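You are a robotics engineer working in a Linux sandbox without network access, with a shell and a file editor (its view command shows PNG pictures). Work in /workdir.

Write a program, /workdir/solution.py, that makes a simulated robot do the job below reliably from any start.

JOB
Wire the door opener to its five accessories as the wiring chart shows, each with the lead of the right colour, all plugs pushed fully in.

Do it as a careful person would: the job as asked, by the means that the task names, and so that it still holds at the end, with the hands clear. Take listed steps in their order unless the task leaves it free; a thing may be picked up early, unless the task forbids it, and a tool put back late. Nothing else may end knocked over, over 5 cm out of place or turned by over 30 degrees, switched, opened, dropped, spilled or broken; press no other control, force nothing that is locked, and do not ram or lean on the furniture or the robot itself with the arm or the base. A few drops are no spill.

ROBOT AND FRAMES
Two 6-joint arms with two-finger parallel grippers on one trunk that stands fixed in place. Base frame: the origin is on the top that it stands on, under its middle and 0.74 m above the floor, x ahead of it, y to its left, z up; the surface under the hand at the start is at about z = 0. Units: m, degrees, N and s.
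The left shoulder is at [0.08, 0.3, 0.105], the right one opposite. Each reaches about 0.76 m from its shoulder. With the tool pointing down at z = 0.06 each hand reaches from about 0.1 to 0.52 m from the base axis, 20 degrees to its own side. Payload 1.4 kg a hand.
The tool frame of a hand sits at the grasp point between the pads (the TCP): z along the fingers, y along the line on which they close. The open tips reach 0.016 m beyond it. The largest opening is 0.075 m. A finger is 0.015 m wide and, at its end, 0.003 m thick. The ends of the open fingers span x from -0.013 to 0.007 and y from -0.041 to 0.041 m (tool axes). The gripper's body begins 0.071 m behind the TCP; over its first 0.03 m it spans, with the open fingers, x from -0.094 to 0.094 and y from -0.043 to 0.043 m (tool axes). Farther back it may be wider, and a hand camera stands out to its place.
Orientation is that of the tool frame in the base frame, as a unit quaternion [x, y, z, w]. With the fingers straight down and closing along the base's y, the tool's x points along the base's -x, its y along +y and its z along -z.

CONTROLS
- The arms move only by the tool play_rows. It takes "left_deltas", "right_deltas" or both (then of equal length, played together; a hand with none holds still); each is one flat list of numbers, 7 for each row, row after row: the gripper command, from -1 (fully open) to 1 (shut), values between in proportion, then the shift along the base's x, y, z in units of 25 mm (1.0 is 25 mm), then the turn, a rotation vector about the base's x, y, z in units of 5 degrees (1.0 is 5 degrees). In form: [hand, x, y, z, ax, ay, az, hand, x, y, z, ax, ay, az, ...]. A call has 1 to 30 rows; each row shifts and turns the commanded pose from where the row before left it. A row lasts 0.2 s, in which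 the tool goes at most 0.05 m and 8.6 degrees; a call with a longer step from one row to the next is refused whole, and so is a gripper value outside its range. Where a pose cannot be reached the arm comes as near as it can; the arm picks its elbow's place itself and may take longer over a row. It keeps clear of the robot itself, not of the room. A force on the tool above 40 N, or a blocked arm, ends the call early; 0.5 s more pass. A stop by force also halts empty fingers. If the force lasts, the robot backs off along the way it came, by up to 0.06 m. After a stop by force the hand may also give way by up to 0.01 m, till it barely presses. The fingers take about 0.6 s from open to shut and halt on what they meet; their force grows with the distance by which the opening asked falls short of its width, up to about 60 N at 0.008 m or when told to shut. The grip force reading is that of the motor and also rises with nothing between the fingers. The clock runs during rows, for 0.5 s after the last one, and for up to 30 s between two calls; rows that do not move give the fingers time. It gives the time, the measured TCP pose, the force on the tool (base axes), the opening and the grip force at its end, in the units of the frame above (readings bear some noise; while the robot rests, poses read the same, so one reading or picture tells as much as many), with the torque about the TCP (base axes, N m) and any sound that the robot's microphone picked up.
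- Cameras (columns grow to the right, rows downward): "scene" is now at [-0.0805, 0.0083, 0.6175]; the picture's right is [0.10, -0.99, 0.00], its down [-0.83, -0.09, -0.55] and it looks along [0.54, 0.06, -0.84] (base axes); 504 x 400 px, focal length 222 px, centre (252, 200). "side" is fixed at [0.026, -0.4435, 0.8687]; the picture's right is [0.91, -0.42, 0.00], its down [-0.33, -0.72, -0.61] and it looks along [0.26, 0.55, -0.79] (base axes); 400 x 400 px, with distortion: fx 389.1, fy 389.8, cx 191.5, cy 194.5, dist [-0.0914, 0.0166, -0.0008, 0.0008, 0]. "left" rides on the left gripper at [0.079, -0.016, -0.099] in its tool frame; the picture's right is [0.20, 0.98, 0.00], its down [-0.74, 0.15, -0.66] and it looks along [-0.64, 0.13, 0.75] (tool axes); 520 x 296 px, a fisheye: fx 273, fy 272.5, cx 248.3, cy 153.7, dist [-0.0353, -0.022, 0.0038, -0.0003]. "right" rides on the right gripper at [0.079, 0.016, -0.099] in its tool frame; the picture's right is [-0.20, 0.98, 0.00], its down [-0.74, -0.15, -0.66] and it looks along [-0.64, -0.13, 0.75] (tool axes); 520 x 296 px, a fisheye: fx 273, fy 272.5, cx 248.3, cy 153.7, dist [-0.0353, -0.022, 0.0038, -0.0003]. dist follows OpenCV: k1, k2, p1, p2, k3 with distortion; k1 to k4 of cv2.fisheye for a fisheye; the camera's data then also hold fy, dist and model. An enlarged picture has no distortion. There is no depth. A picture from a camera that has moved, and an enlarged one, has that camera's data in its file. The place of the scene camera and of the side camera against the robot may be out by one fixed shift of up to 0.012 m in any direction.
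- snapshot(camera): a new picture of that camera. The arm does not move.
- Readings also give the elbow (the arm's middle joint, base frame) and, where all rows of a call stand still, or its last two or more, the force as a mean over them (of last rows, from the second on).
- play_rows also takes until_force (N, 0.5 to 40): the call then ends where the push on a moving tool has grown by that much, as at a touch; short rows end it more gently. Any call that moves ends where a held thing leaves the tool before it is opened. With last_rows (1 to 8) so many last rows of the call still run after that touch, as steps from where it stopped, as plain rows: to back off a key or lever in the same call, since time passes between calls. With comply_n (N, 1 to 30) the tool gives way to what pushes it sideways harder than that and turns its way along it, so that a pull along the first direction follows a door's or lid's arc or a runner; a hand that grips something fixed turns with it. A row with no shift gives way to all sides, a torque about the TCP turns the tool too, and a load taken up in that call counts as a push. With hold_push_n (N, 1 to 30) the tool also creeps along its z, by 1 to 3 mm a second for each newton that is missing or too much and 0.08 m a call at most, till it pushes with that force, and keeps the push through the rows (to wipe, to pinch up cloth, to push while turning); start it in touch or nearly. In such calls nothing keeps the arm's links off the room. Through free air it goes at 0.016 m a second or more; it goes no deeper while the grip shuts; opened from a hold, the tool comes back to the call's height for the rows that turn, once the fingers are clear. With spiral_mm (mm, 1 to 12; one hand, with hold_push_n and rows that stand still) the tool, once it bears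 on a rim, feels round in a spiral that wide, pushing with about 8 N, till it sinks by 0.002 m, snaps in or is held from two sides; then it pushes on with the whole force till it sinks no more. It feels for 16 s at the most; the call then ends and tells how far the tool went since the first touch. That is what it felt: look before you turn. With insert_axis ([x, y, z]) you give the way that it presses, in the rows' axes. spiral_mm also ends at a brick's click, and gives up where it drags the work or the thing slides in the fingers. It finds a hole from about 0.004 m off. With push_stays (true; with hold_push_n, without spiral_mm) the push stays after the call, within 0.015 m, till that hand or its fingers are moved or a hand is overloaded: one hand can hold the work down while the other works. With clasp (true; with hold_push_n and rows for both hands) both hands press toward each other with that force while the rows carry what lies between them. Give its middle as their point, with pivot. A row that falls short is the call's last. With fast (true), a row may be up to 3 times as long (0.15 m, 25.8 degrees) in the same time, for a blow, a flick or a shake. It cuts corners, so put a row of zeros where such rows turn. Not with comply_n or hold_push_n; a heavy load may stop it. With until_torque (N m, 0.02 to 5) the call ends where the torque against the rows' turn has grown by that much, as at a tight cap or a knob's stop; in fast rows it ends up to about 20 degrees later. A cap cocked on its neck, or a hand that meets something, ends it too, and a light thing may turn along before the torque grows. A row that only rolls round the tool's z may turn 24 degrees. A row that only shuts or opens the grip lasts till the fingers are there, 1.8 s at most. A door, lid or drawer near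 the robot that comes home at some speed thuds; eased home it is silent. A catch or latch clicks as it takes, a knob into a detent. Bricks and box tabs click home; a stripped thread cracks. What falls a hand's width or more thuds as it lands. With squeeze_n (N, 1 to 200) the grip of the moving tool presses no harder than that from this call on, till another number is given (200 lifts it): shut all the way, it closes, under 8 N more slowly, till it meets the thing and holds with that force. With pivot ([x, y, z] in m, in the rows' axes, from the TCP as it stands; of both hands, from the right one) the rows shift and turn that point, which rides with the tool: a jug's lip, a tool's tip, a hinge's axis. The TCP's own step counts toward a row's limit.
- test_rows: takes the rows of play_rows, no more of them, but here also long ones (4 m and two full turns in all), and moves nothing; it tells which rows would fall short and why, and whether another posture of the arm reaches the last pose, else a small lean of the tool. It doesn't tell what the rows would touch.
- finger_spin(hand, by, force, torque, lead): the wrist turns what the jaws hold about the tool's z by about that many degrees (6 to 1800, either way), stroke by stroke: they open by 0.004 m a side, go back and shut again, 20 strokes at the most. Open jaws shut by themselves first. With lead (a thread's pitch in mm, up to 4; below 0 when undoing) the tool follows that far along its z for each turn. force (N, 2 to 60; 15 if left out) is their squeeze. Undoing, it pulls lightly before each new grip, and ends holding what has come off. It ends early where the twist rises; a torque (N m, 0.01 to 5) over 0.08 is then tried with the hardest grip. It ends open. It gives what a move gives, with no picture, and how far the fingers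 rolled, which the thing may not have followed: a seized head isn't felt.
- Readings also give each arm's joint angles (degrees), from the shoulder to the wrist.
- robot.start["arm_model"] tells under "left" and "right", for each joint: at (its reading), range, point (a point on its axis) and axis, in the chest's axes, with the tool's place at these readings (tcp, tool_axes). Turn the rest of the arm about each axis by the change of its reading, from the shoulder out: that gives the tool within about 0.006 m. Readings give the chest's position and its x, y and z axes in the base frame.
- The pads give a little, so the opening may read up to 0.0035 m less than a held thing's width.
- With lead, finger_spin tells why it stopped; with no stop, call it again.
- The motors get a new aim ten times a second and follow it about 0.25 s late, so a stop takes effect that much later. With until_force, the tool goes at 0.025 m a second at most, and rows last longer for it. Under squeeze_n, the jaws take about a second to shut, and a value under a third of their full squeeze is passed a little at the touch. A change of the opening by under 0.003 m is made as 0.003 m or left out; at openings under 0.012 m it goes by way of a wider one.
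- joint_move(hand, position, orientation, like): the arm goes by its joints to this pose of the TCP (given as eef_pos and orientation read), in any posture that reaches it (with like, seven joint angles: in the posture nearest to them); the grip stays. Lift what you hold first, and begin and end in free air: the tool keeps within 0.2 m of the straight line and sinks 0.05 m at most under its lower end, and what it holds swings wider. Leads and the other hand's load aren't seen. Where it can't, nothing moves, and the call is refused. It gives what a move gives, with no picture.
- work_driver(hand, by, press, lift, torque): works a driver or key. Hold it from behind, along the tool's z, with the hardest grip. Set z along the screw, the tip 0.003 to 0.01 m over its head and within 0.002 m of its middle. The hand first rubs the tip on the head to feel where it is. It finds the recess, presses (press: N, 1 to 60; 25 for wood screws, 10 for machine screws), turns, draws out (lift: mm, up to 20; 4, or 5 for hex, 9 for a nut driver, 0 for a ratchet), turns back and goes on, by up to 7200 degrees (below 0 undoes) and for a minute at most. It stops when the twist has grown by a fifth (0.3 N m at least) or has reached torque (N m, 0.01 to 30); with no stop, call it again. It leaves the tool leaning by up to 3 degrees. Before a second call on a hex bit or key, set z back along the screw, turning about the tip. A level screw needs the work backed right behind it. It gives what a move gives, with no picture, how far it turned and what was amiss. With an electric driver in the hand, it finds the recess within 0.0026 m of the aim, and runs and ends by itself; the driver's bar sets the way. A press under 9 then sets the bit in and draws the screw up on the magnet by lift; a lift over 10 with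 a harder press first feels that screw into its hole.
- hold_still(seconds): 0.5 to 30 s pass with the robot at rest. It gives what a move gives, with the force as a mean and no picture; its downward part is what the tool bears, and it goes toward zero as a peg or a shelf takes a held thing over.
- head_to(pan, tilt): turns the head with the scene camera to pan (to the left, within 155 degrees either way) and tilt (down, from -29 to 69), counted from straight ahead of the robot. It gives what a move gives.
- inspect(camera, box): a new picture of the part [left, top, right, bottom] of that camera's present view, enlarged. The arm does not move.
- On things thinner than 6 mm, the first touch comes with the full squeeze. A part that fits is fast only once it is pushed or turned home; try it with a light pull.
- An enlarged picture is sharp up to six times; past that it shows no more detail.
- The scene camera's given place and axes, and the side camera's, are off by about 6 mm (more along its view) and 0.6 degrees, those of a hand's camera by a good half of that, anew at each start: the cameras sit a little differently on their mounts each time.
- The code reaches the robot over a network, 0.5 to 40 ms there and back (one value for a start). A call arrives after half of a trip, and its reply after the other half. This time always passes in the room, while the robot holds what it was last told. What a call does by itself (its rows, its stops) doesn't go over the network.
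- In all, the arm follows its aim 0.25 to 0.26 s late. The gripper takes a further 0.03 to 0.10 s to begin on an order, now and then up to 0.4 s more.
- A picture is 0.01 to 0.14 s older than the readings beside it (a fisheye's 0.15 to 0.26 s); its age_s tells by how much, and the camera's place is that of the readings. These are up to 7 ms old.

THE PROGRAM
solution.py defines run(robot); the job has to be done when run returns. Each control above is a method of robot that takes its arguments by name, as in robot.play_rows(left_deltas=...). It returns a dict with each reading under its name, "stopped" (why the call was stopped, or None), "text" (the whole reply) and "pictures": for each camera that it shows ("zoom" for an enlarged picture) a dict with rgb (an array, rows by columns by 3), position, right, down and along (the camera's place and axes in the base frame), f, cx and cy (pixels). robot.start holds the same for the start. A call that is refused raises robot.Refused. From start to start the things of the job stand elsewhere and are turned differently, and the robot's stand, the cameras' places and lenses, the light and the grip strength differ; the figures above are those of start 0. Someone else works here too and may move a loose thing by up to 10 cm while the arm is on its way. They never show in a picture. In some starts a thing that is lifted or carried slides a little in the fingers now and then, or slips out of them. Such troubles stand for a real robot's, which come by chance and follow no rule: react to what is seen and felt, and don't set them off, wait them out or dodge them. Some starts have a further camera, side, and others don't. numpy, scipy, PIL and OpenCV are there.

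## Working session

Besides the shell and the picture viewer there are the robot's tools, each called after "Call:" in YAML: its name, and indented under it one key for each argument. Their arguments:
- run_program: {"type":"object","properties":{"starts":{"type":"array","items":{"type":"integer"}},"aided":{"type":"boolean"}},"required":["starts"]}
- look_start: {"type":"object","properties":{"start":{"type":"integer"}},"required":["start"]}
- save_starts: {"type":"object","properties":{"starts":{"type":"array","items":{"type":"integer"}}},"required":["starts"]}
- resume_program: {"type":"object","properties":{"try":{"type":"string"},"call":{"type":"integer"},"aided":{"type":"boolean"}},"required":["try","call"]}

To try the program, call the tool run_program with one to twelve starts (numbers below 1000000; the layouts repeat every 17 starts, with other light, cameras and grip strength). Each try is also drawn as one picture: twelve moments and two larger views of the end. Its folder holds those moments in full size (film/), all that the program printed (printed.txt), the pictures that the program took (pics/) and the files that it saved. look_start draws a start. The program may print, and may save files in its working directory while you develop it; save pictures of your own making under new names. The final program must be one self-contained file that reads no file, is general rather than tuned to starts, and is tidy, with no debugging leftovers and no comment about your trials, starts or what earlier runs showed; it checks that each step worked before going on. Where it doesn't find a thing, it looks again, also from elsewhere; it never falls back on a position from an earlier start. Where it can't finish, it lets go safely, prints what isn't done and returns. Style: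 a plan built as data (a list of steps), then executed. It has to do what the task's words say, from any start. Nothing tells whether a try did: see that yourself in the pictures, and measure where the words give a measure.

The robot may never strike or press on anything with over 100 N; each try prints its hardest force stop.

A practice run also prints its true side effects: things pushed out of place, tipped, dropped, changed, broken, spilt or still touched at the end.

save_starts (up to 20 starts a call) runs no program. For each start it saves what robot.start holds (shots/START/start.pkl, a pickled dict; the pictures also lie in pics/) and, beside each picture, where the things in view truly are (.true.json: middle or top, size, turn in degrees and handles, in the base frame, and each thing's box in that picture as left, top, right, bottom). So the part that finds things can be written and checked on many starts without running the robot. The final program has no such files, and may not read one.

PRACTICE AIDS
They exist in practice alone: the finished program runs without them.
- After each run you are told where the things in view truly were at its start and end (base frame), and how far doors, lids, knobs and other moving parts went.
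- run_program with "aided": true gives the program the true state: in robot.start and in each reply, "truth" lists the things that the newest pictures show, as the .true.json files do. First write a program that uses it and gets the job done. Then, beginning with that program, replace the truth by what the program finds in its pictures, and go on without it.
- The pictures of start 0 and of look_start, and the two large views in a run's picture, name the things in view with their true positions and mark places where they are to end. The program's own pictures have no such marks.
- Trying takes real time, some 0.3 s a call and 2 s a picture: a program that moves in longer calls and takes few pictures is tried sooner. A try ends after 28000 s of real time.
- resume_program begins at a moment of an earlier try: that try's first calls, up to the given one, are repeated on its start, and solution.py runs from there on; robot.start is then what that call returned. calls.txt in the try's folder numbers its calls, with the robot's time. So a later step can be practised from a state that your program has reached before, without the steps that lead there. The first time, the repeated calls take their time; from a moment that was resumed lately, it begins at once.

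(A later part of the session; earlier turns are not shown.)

Call:
run_program:
  starts: [120,121,122,123,124,125,126,127,128,131,133,134]

```text
start 120: the program ran to its end; ended at 818 s after 930 calls; force stops 0; side effects: none; picture: runs/036_start120/film.png
truly, at the start (base frame, m): yellow lead middle [0.222, -0.009, 0.003]; yellow plug middle [0.328, 0.011, 0.008], turned -54.0 degrees; yellow plug middle [0.271, 0.083, 0.008], turned -57.0 degrees; white lead middle [0.237, 0.235, 0.003]; white plug middle [0.322, 0.168, 0.008], turned -100.0 degrees; white plug middle [0.34, 0.267, 0.008], turned -100.0 degrees; red lead middle [0.271, -0.175, 0.003]; red plug middle [0.361, -0.116, 0.008], turned -85.0 degrees; red plug middle [0.371, -0.216, 0.008], turned -84.0 degrees; purple lead middle [0.24, 0.005, 0.006]; purple plug middle [0.355, 0.054, 0.008], turned -87.0 degrees; purple plug middle [0.311, -0.066, 0.008], turned -100.0 degrees; orange lead middle [0.24, -0.286, 0.003]; orange plug middle [0.347, -0.294, 0.008], turned -122.0 degrees; orange plug middle [0.295, -0.379, 0.008], turned -122.0 degrees; wiring chart middle [0.676, 0.023, 0.168], turned -89.0 degrees
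truly, at the end (base frame, m): yellow lead middle [0.325, 0.175, 0.03]; yellow plug middle [0.401, 0.06, 0.045], turned -91.0 degrees; yellow plug middle [0.401, 0.29, 0.045], turned -90.0 degrees; white lead middle [0.307, 0.148, 0.027]; white plug middle [0.401, 0.1, 0.045], turned -91.0 degrees; white plug middle [0.401, 0.195, 0.045], turned -90.0 degrees; red lead middle [0.313, -0.101, 0.025]; red plug middle [0.4, -0.021, 0.045], turned -88.0 degrees; red plug middle [0.401, -0.18, 0.045], turned -90.0 degrees; purple lead middle [0.319, -0.163, 0.03]; purple plug middle [0.401, -0.06, 0.045], turned -89.0 degrees; purple plug middle [0.401, -0.265, 0.045], turned -91.0 degrees; orange lead middle [0.332, -0.229, 0.037]; orange plug middle [0.4, -0.101, 0.045], turned -87.0 degrees; orange plug middle [0.4, -0.355, 0.045], turned -91.0 degrees

start 121: the program ran to its end; ended at 898 s after 1001 calls; force stops 1, the hardest at 40 N; side effects: none; picture: runs/036_start121/film.png
truly, at the start (base frame, m): yellow lead middle [0.22, 0.188, 0.005]; yellow plug middle [0.313, 0.134, 0.008], turned -92.0 degrees; yellow plug middle [0.317, 0.234, 0.008], turned -92.0 degrees; white lead middle [0.23, 0.277, 0.003]; white plug middle [0.338, 0.287, 0.008], turned -57.0 degrees; white plug middle [0.283, 0.371, 0.008], turned -57.0 degrees; red lead middle [0.146, -0.01, 0.003]; red plug middle [0.252, 0.009, 0.008], turned -108.0 degrees; red plug middle [0.222, -0.087, 0.008], turned -108.0 degrees; purple lead middle [0.275, -0.108, 0.003]; purple plug middle [0.365, -0.058, 0.008], turned -91.0 degrees; purple plug middle [0.364, -0.158, 0.008], turned -91.0 degrees; orange lead middle [0.242, -0.335, 0.003]; orange plug middle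 [0.325, -0.267, 0.008], turned -78.0 degrees; orange plug middle [0.346, -0.365, 0.008], turned -78.0 degrees; wiring chart middle [0.663, 0.018, 0.168], turned -93.0 degrees
truly, at the end (base frame, m): yellow lead middle [0.326, 0.175, 0.03]; yellow plug middle [0.401, 0.06, 0.045], turned -90.0 degrees; yellow plug middle [0.401, 0.29, 0.045], turned -90.0 degrees; white lead middle [0.307, 0.147, 0.027]; white plug middle [0.4, 0.1, 0.045], turned -90.0 degrees; white plug middle [0.4, 0.195, 0.044], turned -90.0 degrees; red lead middle [0.314, -0.095, 0.023]; red plug middle [0.401, -0.02, 0.045], turned -90.0 degrees; red plug middle [0.401, -0.18, 0.045], turned -90.0 degrees; purple lead middle [0.323, -0.161, 0.03]; purple plug middle [0.401, -0.06, 0.045], turned -89.0 degrees; purple plug middle [0.401, -0.265, 0.045], turned -90.0 degrees; orange lead middle [0.334, -0.227, 0.035]; orange plug middle [0.401, -0.1, 0.045], turned -90.0 degrees; orange plug middle [0.401, -0.355, 0.045], turned -91.0 degrees

start 122: the program ran to its end; ended at 761 s after 949 calls; force stops 0; side effects: none; picture: runs/036_start122/film.png
truly, at the start (base frame, m): yellow lead middle [0.156, -0.044, 0.004]; yellow plug middle [0.263, -0.055, 0.008], turned -68.0 degrees; yellow plug middle [0.226, 0.038, 0.008], turned -68.0 degrees; white lead middle [0.256, 0.277, 0.003]; white plug middle [0.363, 0.265, 0.008], turned -69.0 degrees; white plug middle [0.326, 0.358, 0.008], turned -69.0 degrees; red lead middle [0.245, -0.202, 0.003]; red plug middle [0.35, -0.179, 0.008], turned -106.0 degrees; red plug middle [0.323, -0.276, 0.008], turned -106.0 degrees; purple lead middle [0.247, -0.038, 0.003]; purple plug middle [0.333, 0.033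, 0.008], turned -88.0 degrees; purple plug middle [0.337, -0.067, 0.008], turned -88.0 degrees; orange lead middle [0.207, -0.372, 0.003]; orange plug middle [0.306, -0.332, 0.008], turned -96.0 degrees; orange plug middle [0.296, -0.431, 0.008], turned -96.0 degrees; wiring chart middle [0.649, 0.009, 0.168], turned -88.0 degrees
truly, at the end (base frame, m): yellow lead middle [0.326, 0.124, 0.027]; yellow plug middle [0.401, 0.01, 0.045], turned -91.0 degrees; yellow plug middle [0.4, 0.24, 0.044], turned -90.0 degrees; white lead middle [0.308, 0.097, 0.024]; white plug middle [0.401, 0.05, 0.045], turned -90.0 degrees; white plug middle [0.4, 0.145, 0.044], turned -90.0 degrees; red lead middle [0.313, -0.15, 0.026]; red plug middle [0.401, -0.07, 0.045], turned -89.0 degrees; red plug middle [0.401, -0.23, 0.045], turned -90.0 degrees; purple lead middle [0.322, -0.221, 0.032]; purple plug middle [0.401, -0.11, 0.045], turned -90.0 degrees; purple plug middle [0.401, -0.315, 0.045], turned -90.0 degrees; orange lead middle [0.334, -0.277, 0.035]; orange plug middle [0.401, -0.15, 0.045], turned -90.0 degrees; orange plug middle [0.401, -0.405, 0.045], turned -91.0 degrees

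start 123: the program ran to its end; ended at 815 s after 954 calls; force stops 0; side effects: none; picture: runs/036_start123/film.png
truly, at the start (base frame, m): yellow lead middle [0.216, 0.188, 0.003]; yellow plug middle [0.277, 0.1, 0.008], turned -117.0 degrees; yellow plug middle [0.323, 0.189, 0.008], turned -117.0 degrees; white lead middle [0.255, 0.331, 0.003]; white plug middle [0.349, 0.279, 0.008], turned -91.0 degrees; white plug middle [0.351, 0.379, 0.008], turned -91.0 degrees; red lead middle [0.253, -0.115, 0.003]; red plug middle [0.357, -0.086, 0.008], turned -102.0 degrees; red plug middle [0.336, -0.184, 0.008], turned -102.0 degrees; purple lead middle [0.266, 0.073, 0.003]; purple plug middle [0.367, 0.109, 0.008], turned -98.0 degrees; purple plug middle [0.353, 0.01, 0.008], turned -98.0 degrees; orange lead middle [0.2, -0.253, 0.003]; orange plug middle [0.306, -0.269, 0.008], turned -126.0 degrees; orange plug middle [0.247, -0.349, 0.008], turned -126.0 degrees; wiring chart middle [0.636, 0.037, 0.168], turned -90.0 degrees
truly, at the end (base frame, m): yellow lead middle [0.326, 0.174, 0.028]; yellow plug middle [0.401, 0.06, 0.045], turned -91.0 degrees; yellow plug middle [0.4, 0.29, 0.044], turned -90.0 degrees; white lead middle [0.308, 0.147, 0.027]; white plug middle [0.401, 0.1, 0.045], turned -90.0 degrees; white plug middle [0.401, 0.195, 0.045], turned -90.0 degrees; red lead middle [0.313, -0.1, 0.026]; red plug middle [0.401, -0.02, 0.045], turned -90.0 degrees; red plug middle [0.4, -0.18, 0.044], turned -90.0 degrees; purple lead middle [0.319, -0.163, 0.03]; purple plug middle [0.401, -0.06, 0.045], turned -89.0 degrees; purple plug middle [0.4, -0.265, 0.044], turned -90.0 degrees; orange lead middle [0.334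, -0.228, 0.034]; orange plug middle [0.4, -0.1, 0.045], turned -89.0 degrees; orange plug middle [0.4, -0.355, 0.045], turned -91.0 degrees

start 124: the program ran to its end; ended at 977 s after 1143 calls; force stops 0; side effects: none; picture: runs/036_start124/film.png
truly, at the start (base frame, m): yellow lead middle [0.255, 0.011, 0.003]; yellow plug middle [0.363, -0.001, 0.008], turned -70.0 degrees; yellow plug middle [0.323, 0.097, 0.008], turned -65.0 degrees; white lead middle [0.19, 0.281, 0.003]; white plug middle [0.295, 0.259, 0.008], turned -74.0 degrees; white plug middle [0.267, 0.355, 0.008], turned -74.0 degrees; red lead middle [0.174, -0.084, 0.003]; red plug middle [0.241, 0.0, 0.008], turned -67.0 degrees; red plug middle [0.281, -0.091, 0.008], turned -66.0 degrees; purple lead middle [0.245, 0.008, 0.004]; purple plug middle [0.347, 0.043, 0.008], turned -98.0 degrees; purple plug middle [0.332, -0.049, 0.008], turned -93.0 degrees; orange lead middle [0.185, -0.374, 0.003]; orange plug middle [0.253, -0.29, 0.008], turned -67.0 degrees; orange plug middle [0.292, -0.382, 0.008], turned -67.0 degrees; wiring chart middle [0.654, -0.029, 0.168], turned -86.0 degrees
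truly, at the end (base frame, m): yellow lead middle [0.326, 0.173, 0.029]; yellow plug middle [0.401, 0.06, 0.045], turned -90.0 degrees; yellow plug middle [0.401, 0.29, 0.045], turned -90.0 degrees; white lead middle [0.308, 0.147, 0.026]; white plug middle [0.401, 0.1, 0.045], turned -90.0 degrees; white plug middle [0.4, 0.195, 0.044], turned -90.0 degrees; red lead middle [0.313, -0.1, 0.025]; red plug middle [0.401, -0.02, 0.045], turned -90.0 degrees; red plug middle [0.4, -0.18, 0.045], turned -91.0 degrees; purple lead middle [0.319, -0.163, 0.03]; purple plug middle [0.4, -0.06, 0.045], turned -89.0 degrees; purple plug middle [0.4, -0.265, 0.046], turned -90.0 degrees; orange lead middle [0.333, -0.228, 0.036]; orange plug middle [0.4, -0.1, 0.044], turned -90.0 degrees; orange plug middle [0.401, -0.355, 0.045], turned -91.0 degrees

start 125: the program ran to its end; ended at 1028 s after 1422 calls; force stops 0; side effects: none; picture: runs/036_start125/film.png
truly, at the start (base frame, m): yellow lead middle [0.242, 0.136, 0.003]; yellow plug middle [0.342, 0.094, 0.008], turned -85.0 degrees; yellow plug middle [0.333, 0.194, 0.008], turned -85.0 degrees; white lead middle [0.181, 0.329, 0.003]; white plug middle [0.26, 0.256, 0.008], turned -105.0 degrees; white plug middle [0.286, 0.353, 0.008], turned -105.0 degrees; red lead middle [0.2, -0.095, 0.003]; red plug middle [0.281, -0.024, 0.008], turned -77.0 degrees; red plug middle [0.304, -0.121, 0.008], turned -77.0 degrees; purple lead middle [0.247, 0.062, 0.004]; purple plug middle [0.325, 0.135, 0.008], turned -74.0 degrees; purple plug middle [0.352, 0.039, 0.008], turned -74.0 degrees; orange lead middle [0.229, -0.364, 0.003]; orange plug middle [0.293, -0.278, 0.008], turned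 -64.0 degrees; orange plug middle [0.336, -0.368, 0.008], turned -64.0 degrees; wiring chart middle [0.651, 0.017, 0.168], turned -92.0 degrees
truly, at the end (base frame, m): yellow lead middle [0.326, 0.174, 0.027]; yellow plug middle [0.401, 0.06, 0.045], turned -90.0 degrees; yellow plug middle [0.4, 0.29, 0.044], turned -89.0 degrees; white lead middle [0.307, 0.148, 0.025]; white plug middle [0.4, 0.1, 0.044], turned -90.0 degrees; white plug middle [0.4, 0.195, 0.044], turned -90.0 degrees; red lead middle [0.313, -0.099, 0.025]; red plug middle [0.401, -0.02, 0.045], turned -90.0 degrees; red plug middle [0.4, -0.18, 0.045], turned -91.0 degrees; purple lead middle [0.319, -0.163, 0.03]; purple plug middle [0.401, -0.06, 0.045], turned -90.0 degrees; purple plug middle [0.401, -0.265, 0.045], turned -90.0 degrees; orange lead middle [0.334, -0.227, 0.036]; orange plug middle [0.401, -0.1, 0.045], turned -90.0 degrees; orange plug middle [0.401, -0.355, 0.045], turned -91.0 degrees

start 126: the program ran to its end; ended at 715 s after 830 calls; force stops 0; side effects: none; picture: runs/036_start126/film.png
truly, at the start (base frame, m): yellow lead middle [0.23, 0.206, 0.004]; yellow plug middle [0.31, 0.134, 0.008], turned -104.0 degrees; yellow plug middle [0.335, 0.231, 0.008], turned -104.0 degrees; white lead middle [0.183, 0.255, 0.003]; white plug middle [0.266, 0.186, 0.008], turned -102.0 degrees; white plug middle [0.287, 0.284, 0.008], turned -102.0 degrees; red lead middle [0.218, -0.134, 0.003]; red plug middle [0.326, -0.132, 0.008], turned -117.0 degrees; red plug middle [0.281, -0.221, 0.008], turned -117.0 degrees; purple lead middle [0.252, 0.041, 0.003]; purple plug middle [0.356, 0.069, 0.008], turned -103.0 degrees; purple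 plug middle [0.334, -0.028, 0.008], turned -103.0 degrees; orange lead middle [0.273, -0.309, 0.003]; orange plug middle [0.373, -0.272, 0.008], turned -97.0 degrees; orange plug middle [0.36, -0.371, 0.008], turned -97.0 degrees; wiring chart middle [0.665, -0.021, 0.168], turned -93.0 degrees
truly, at the end (base frame, m): yellow lead middle [0.326, 0.175, 0.028]; yellow plug middle [0.401, 0.06, 0.045], turned -90.0 degrees; yellow plug middle [0.4, 0.29, 0.044], turned -89.0 degrees; white lead middle [0.307, 0.147, 0.027]; white plug middle [0.4, 0.1, 0.044], turned -90.0 degrees; white plug middle [0.4, 0.195, 0.045], turned -90.0 degrees; red lead middle [0.313, -0.1, 0.025]; red plug middle [0.401, -0.02, 0.045], turned -90.0 degrees; red plug middle [0.401, -0.18, 0.045], turned -90.0 degrees; purple lead middle [0.319, -0.163, 0.031]; purple plug middle [0.401, -0.06, 0.045], turned -90.0 degrees; purple plug middle [0.401, -0.265, 0.045], turned -90.0 degrees; orange lead middle [0.334, -0.227, 0.034]; orange plug middle [0.401, -0.1, 0.045], turned -90.0 degrees; orange plug middle [0.401, -0.355, 0.045], turned -91.0 degrees

start 127: the program ran to its end; ended at 887 s after 1001 calls; force stops 2, the hardest at 40 N; side effects: none; picture: runs/036_start127/film.png
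truly, at the start (base frame, m): yellow lead middle [0.189, -0.023, 0.004]; yellow plug middle [0.286, -0.073, 0.008], turned -88.0 degrees; yellow plug middle [0.282, 0.029, 0.008], turned -92.0 degrees; white lead middle [0.181, 0.259, 0.003]; white plug middle [0.273, 0.204, 0.008], turned -94.0 degrees; white plug middle [0.279, 0.303, 0.008], turned -94.0 degrees; red lead middle [0.181, -0.218, 0.003]; red plug middle [0.254, -0.139, 0.008], turned -71.0 degrees; red plug middle [0.288, -0.234, 0.008], turned -71.0 degrees; purple lead middle [0.257, 0.045, 0.003]; purple plug middle [0.356, 0.086, 0.008], turned -95.0 degrees; purple plug middle [0.347, -0.014, 0.008], turned -95.0 degrees; orange lead middle [0.243, -0.462, 0.003]; orange plug middle [0.292, -0.366, 0.008], turned -55.0 degrees; orange plug middle [0.35, -0.448, 0.008], turned -55.0 degrees; wiring chart middle [0.641, -0.111, 0.168], turned -95.0 degrees
truly, at the end (base frame, m): yellow lead middle [0.325, 0.125, 0.029]; yellow plug middle [0.401, 0.01, 0.045], turned -91.0 degrees; yellow plug middle [0.401, 0.24, 0.045], turned -90.0 degrees; white lead middle [0.307, 0.097, 0.026]; white plug middle [0.401, 0.05, 0.045], turned -90.0 degrees; white plug middle [0.401, 0.145, 0.045], turned -90.0 degrees; red lead middle [0.313, -0.15, 0.024]; red plug middle [0.4, -0.07, 0.044], turned -89.0 degrees; red plug middle [0.401, -0.23, 0.045], turned -90.0 degrees; purple lead middle [0.319, -0.213, 0.029]; purple plug middle [0.401, -0.11, 0.045], turned -89.0 degrees; purple plug middle [0.401, -0.315, 0.045], turned -90.0 degrees; orange lead middle [0.333, -0.277, 0.036]; orange plug middle [0.401, -0.15, 0.045], turned -90.0 degrees; orange plug middle [0.401, -0.404, 0.045], turned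 -92.0 degrees

start 128: the program ran to its end; ended at 1031 s after 1422 calls; force stops 0; side effects: none; picture: runs/036_start128/film.png
truly, at the start (base frame, m): yellow lead middle [0.194, 0.162, 0.003]; yellow plug middle [0.292, 0.117, 0.008], turned -87.0 degrees; yellow plug middle [0.286, 0.217, 0.008], turned -87.0 degrees; white lead middle [0.295, 0.399, 0.003]; white plug middle [0.371, 0.322, 0.008], turned -108.0 degrees; white plug middle [0.401, 0.417, 0.008], turned -108.0 degrees; red lead middle [0.237, -0.047, 0.004]; red plug middle [0.333, 0.001, 0.008], turned -91.0 degrees; red plug middle [0.331, -0.099, 0.008], turned -92.0 degrees; purple lead middle [0.256, 0.002, 0.003]; purple plug middle [0.35, 0.054, 0.008], turned -89.0 degrees; purple plug middle [0.352, -0.046, 0.008], turned -89.0 degrees; orange lead middle [0.259, -0.358, 0.003]; orange plug middle [0.36, -0.322, 0.008], turned -98.0 degrees; orange plug middle [0.347, -0.421, 0.008], turned -98.0 degrees; wiring chart middle [0.674, 0.033, 0.168], turned -91.0 degrees
truly, at the end (base frame, m): yellow lead middle [0.325, 0.175, 0.028]; yellow plug middle [0.401, 0.061, 0.045], turned -92.0 degrees; yellow plug middle [0.4, 0.29, 0.044], turned -90.0 degrees; white lead middle [0.307, 0.149, 0.026]; white plug middle [0.4, 0.1, 0.045], turned -91.0 degrees; white plug middle [0.401, 0.195, 0.044], turned -90.0 degrees; red lead middle [0.313, -0.1, 0.025]; red plug middle [0.401, -0.02, 0.045], turned -90.0 degrees; red plug middle [0.401, -0.18, 0.045], turned -90.0 degrees; purple lead middle [0.319, -0.163, 0.029]; purple plug middle [0.401, -0.06, 0.045], turned -89.0 degrees; purple plug middle [0.4, -0.265, 0.044], turned -90.0 degrees; orange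 lead middle [0.334, -0.227, 0.035]; orange plug middle [0.401, -0.1, 0.045], turned -90.0 degrees; orange plug middle [0.401, -0.355, 0.045], turned -91.0 degrees

start 131: the program ran to its end; ended at 975 s after 1350 calls; force stops 0; side effects: none; picture: runs/036_start131/film.png
truly, at the start (base frame, m): yellow lead middle [0.267, 0.207, 0.003]; yellow plug middle [0.341, 0.132, 0.008], turned -110.0 degrees; yellow plug middle [0.375, 0.227, 0.008], turned -110.0 degrees; white lead middle [0.184, 0.362, 0.003]; white plug middle [0.229, 0.264, 0.008], turned -128.0 degrees; white plug middle [0.29, 0.343, 0.008], turned -128.0 degrees; red lead middle [0.254, -0.158, 0.003]; red plug middle [0.346, -0.102, 0.008], turned -87.0 degrees; red plug middle [0.352, -0.202, 0.008], turned -86.0 degrees; purple lead middle [0.244, -0.019, 0.003]; purple plug middle [0.326, 0.05, 0.008], turned -78.0 degrees; purple plug middle [0.347, -0.048, 0.008], turned -78.0 degrees; orange lead middle [0.197, -0.257, 0.003]; orange plug middle [0.293, -0.286, 0.008], turned -134.0 degrees; orange plug middle [0.257, -0.335, 0.008], turned -117.0 degrees; wiring chart middle [0.672, -0.056, 0.168], turned -89.0 degrees
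truly, at the end (base frame, m): yellow lead middle [0.326, 0.173, 0.028]; yellow plug middle [0.401, 0.06, 0.045], turned -91.0 degrees; yellow plug middle [0.401, 0.29, 0.045], turned -89.0 degrees; white lead middle [0.308, 0.147, 0.024]; white plug middle [0.4, 0.1, 0.044], turned -90.0 degrees; white plug middle [0.4, 0.195, 0.044], turned -90.0 degrees; red lead middle [0.314, -0.099, 0.023]; red plug middle [0.401, -0.02, 0.045], turned -90.0 degrees; red plug middle [0.401, -0.18, 0.045], turned -90.0 degrees; purple lead middle [0.32, -0.162, 0.027]; purple plug middle [0.4, -0.06, 0.045], turned -89.0 degrees; purple plug middle [0.401, -0.265, 0.044], turned -90.0 degrees; orange lead middle [0.334, -0.227, 0.035]; orange plug middle [0.401, -0.1, 0.045], turned -90.0 degrees; orange plug middle [0.401, -0.355, 0.045], turned -91.0 degrees

start 133: the program ran to its end; ended at 900 s after 1053 calls; force stops 0; side effects: none; picture: runs/036_start133/film.png
truly, at the start (base frame, m): yellow lead middle [0.254, 0.028, 0.004]; yellow plug middle [0.355, -0.004, 0.008], turned -78.0 degrees; yellow plug middle [0.339, 0.096, 0.008], turned -79.0 degrees; white lead middle [0.214, 0.284, 0.003]; white plug middle [0.322, 0.277, 0.008], turned -66.0 degrees; white plug middle [0.281, 0.368, 0.008], turned -66.0 degrees; red lead middle [0.185, -0.184, 0.003]; red plug middle [0.236, -0.089, 0.008], turned -56.0 degrees; red plug middle [0.292, -0.172, 0.008], turned -56.0 degrees; purple lead middle [0.216, 0.018, 0.003]; purple plug middle [0.316, 0.053, 0.008], turned -99.0 degrees; purple plug middle [0.305, -0.046, 0.008], turned -97.0 degrees; orange lead middle [0.26, -0.242, 0.003]; orange plug middle [0.356, -0.176, 0.008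], turned -95.0 degrees; orange plug middle [0.348, -0.276, 0.008], turned -95.0 degrees; wiring chart middle [0.649, 0.028, 0.168], turned -87.0 degrees
truly, at the end (base frame, m): yellow lead middle [0.326, 0.175, 0.029]; yellow plug middle [0.401, 0.06, 0.045], turned -90.0 degrees; yellow plug middle [0.401, 0.29, 0.045], turned -90.0 degrees; white lead middle [0.308, 0.147, 0.025]; white plug middle [0.401, 0.1, 0.045], turned -90.0 degrees; white plug middle [0.4, 0.195, 0.044], turned -90.0 degrees; red lead middle [0.313, -0.1, 0.025]; red plug middle [0.401, -0.02, 0.045], turned -90.0 degrees; red plug middle [0.401, -0.18, 0.045], turned -90.0 degrees; purple lead middle [0.319, -0.162, 0.031]; purple plug middle [0.401, -0.06, 0.045], turned -89.0 degrees; purple plug middle [0.4, -0.265, 0.046], turned -90.0 degrees; orange lead middle [0.335, -0.23, 0.035]; orange plug middle [0.401, -0.1, 0.045], turned -90.0 degrees; orange plug middle [0.401, -0.355, 0.045], turned -91.0 degrees

start 134: the program ran to its end; ended at 915 s after 1003 calls; force stops 0; side effects: none; picture: runs/036_start134/film.png
truly, at the start (base frame, m): yellow lead middle [0.23, 0.301, 0.003]; yellow plug middle [0.293, 0.214, 0.008], turned -117.0 degrees; yellow plug middle [0.338, 0.303, 0.008], turned -116.0 degrees; white lead middle [0.181, 0.378, 0.004]; white plug middle [0.288, 0.361, 0.008], turned -72.0 degrees; white plug middle [0.255, 0.456, 0.008], turned -71.0 degrees; red lead middle [0.231, 0.062, 0.004]; red plug middle [0.333, 0.099, 0.008], turned -97.0 degrees; red plug middle [0.319, 0.0, 0.008], turned -98.0 degrees; purple lead middle [0.271, 0.097, 0.003]; purple plug middle [0.36, 0.158, 0.008], turned -83.0 degrees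; purple plug middle [0.371, 0.058, 0.008], turned -83.0 degrees; orange lead middle [0.23, -0.209, 0.003]; orange plug middle [0.315, -0.144, 0.008], turned -80.0 degrees; orange plug middle [0.332, -0.242, 0.008], turned -80.0 degrees; wiring chart middle [0.659, 0.158, 0.168], turned -89.0 degrees
truly, at the end (base frame, m): yellow lead middle [0.324, 0.274, 0.031]; yellow plug middle [0.401, 0.16, 0.045], turned -90.0 degrees; yellow plug middle [0.4, 0.39, 0.044], turned -90.0 degrees; white lead middle [0.309, 0.248, 0.022]; white plug middle [0.401, 0.2, 0.045], turned -90.0 degrees; white plug middle [0.401, 0.295, 0.045], turned -90.0 degrees; red lead middle [0.313, -0.001, 0.025]; red plug middle [0.401, 0.08, 0.045], turned -90.0 degrees; red plug middle [0.4, -0.08, 0.045], turned -89.0 degrees; purple lead middle [0.32, -0.061, 0.031]; purple plug middle [0.401, 0.04, 0.045], turned -90.0 degrees; purple plug middle [0.4, -0.165, 0.046], turned -89.0 degrees; orange lead middle [0.334, -0.128, 0.034]; orange plug middle [0.401, 0.0, 0.045], turned -89.0 degrees; orange plug middle [0.401, -0.255, 0.045], turned -91.0 degrees
```

```bash
cd /workdir && md5sum solution.py final_v1.py && wc -l solution.py && python -m py_compile solution.py && echo compiled && grep -nE "open\(|pickle|imwrite|imread|np\.load|np\.save|truth" solution.py; ls -d runs/036_* && for d in runs/036_*; do echo "== $d"; cat $d/printed.txt | tail -n 8; done; ls runs/036_start121 | head -20
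```

```text
b9e4d455bfc66d3fefa35a53e2b0e308  solution.py
b9e4d455bfc66d3fefa35a53e2b0e308  final_v1.py
2040 solution.py
compiled
runs/036_start120
runs/036_start121
runs/036_start122
runs/036_start123
runs/036_start124
runs/036_start125
runs/036_start126
runs/036_start127
runs/036_start128
runs/036_start131
runs/036_start133
runs/036_start134
== runs/036_start120
== runs/036_start121
== runs/036_start122
== runs/036_start123
== runs/036_start124
== runs/036_start125
== runs/036_start126
== runs/036_start127
== runs/036_start128
== runs/036_start131
== runs/036_start133
== runs/036_start134
calls.txt
film
film.png
pics
printed.txt
solution.py
```

View /workdir/runs/036_start127/film.png

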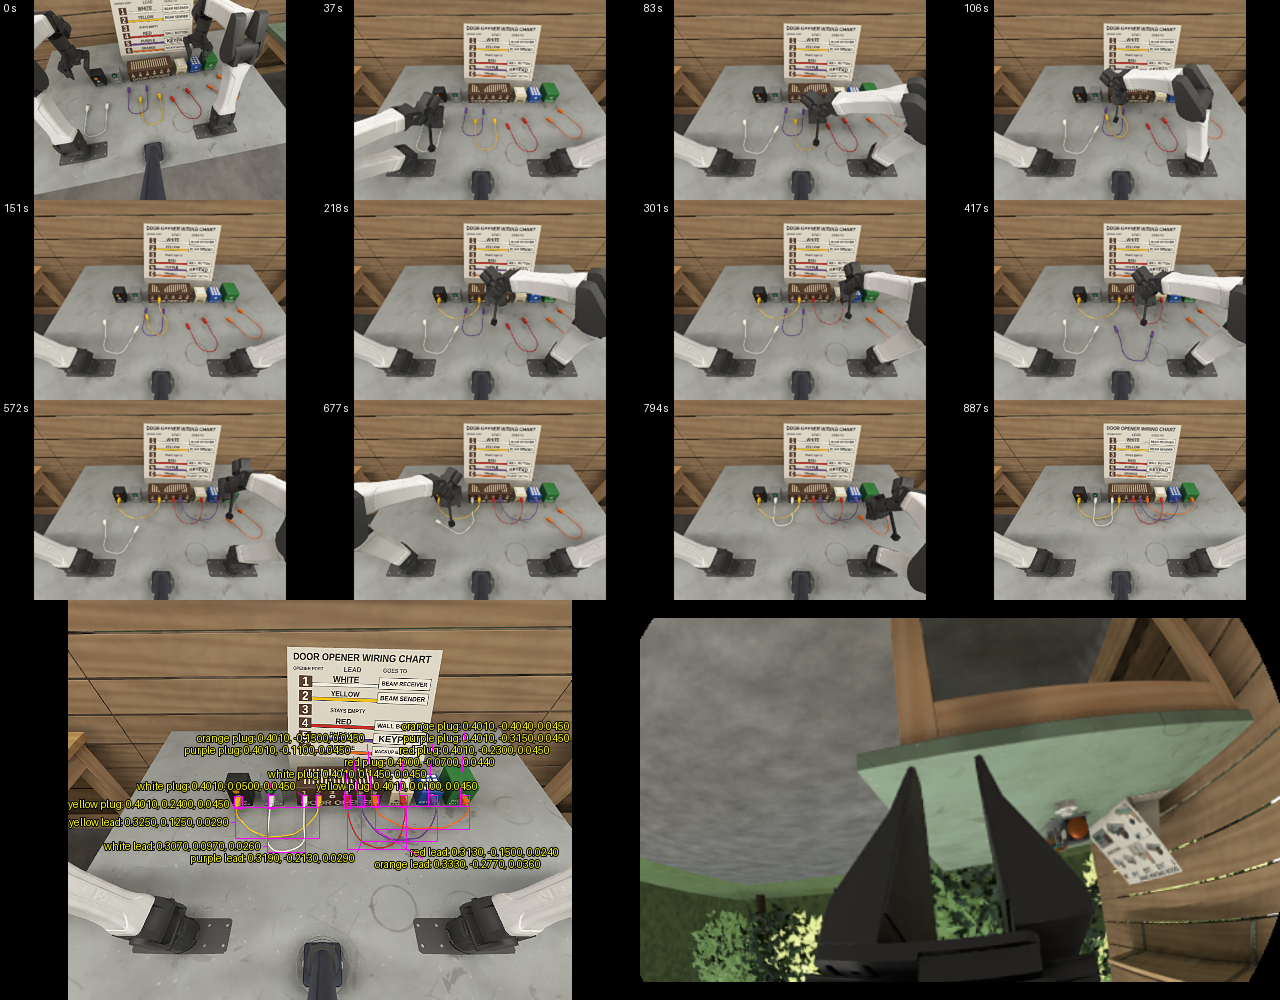

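View /workdir/runs/036_start121/film.png

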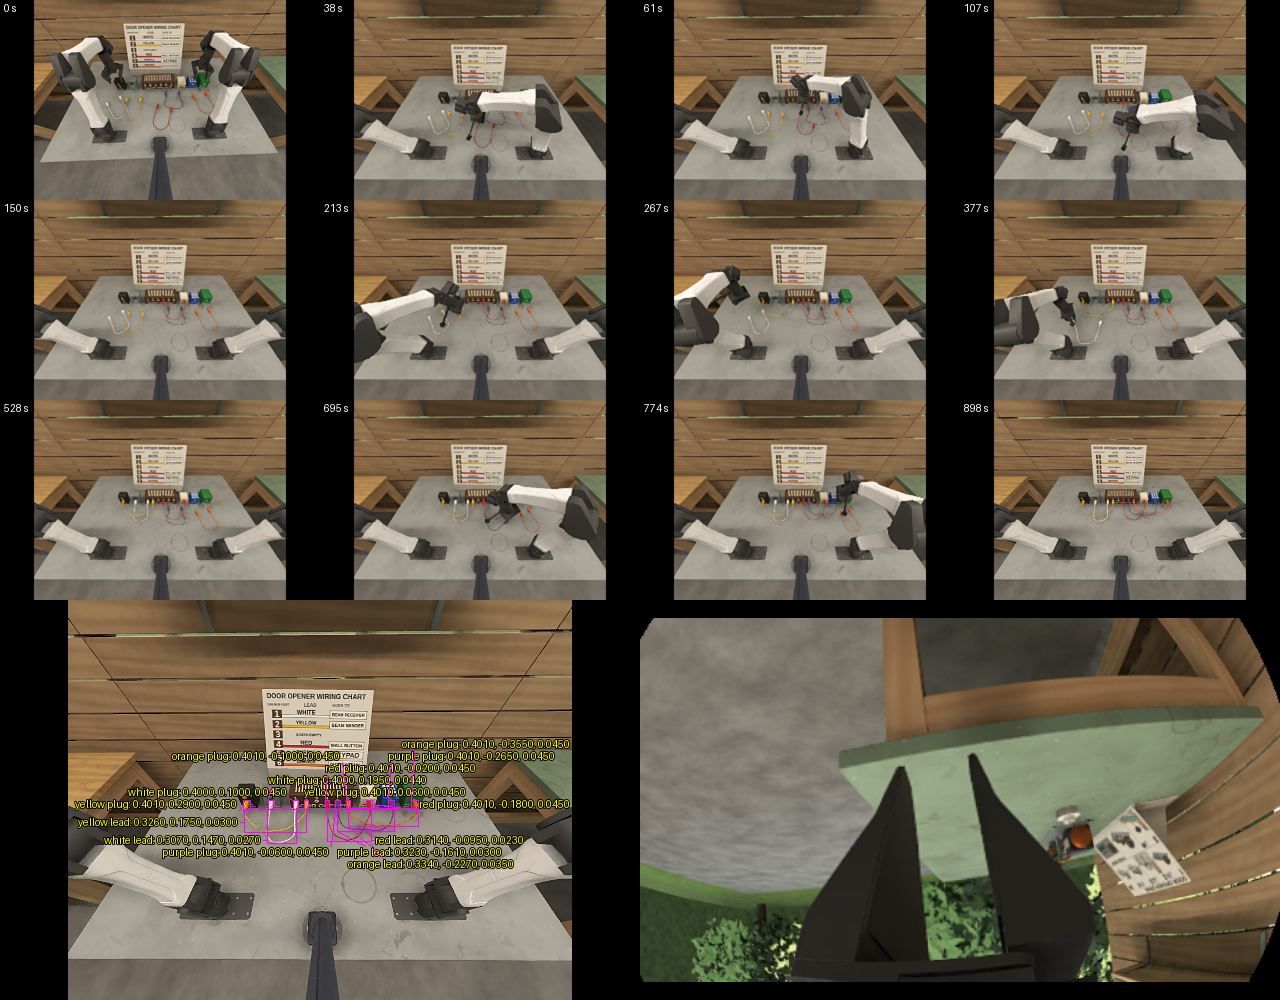

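```bash
cd /workdir && md5sum runs/036_*/solution.py | awk '{print $1}' | sort | uniq -c; head -5 runs/036_start127/calls.txt | cut -c1-250; grep -niE "stop|force" runs/036_start127/calls.txt | cut -c1-200 | head -20; ls runs/036_start127/film
```

```text
     12 b9e4d455bfc66d3fefa35a53e2b0e308
1 1.7 s play_rows
2 2.4 s joint_move
3 4.7 s play_rows
4 4.7 s inspect
5 7.5 s play_rows
00_0s.png
01_37s.png
02_83s.png
03_106s.png
04_151s.png
05_218s.png
06_301s.png
07_417s.png
08_572s.png
09_677s.png
10_794s.png
11_887s.png
```

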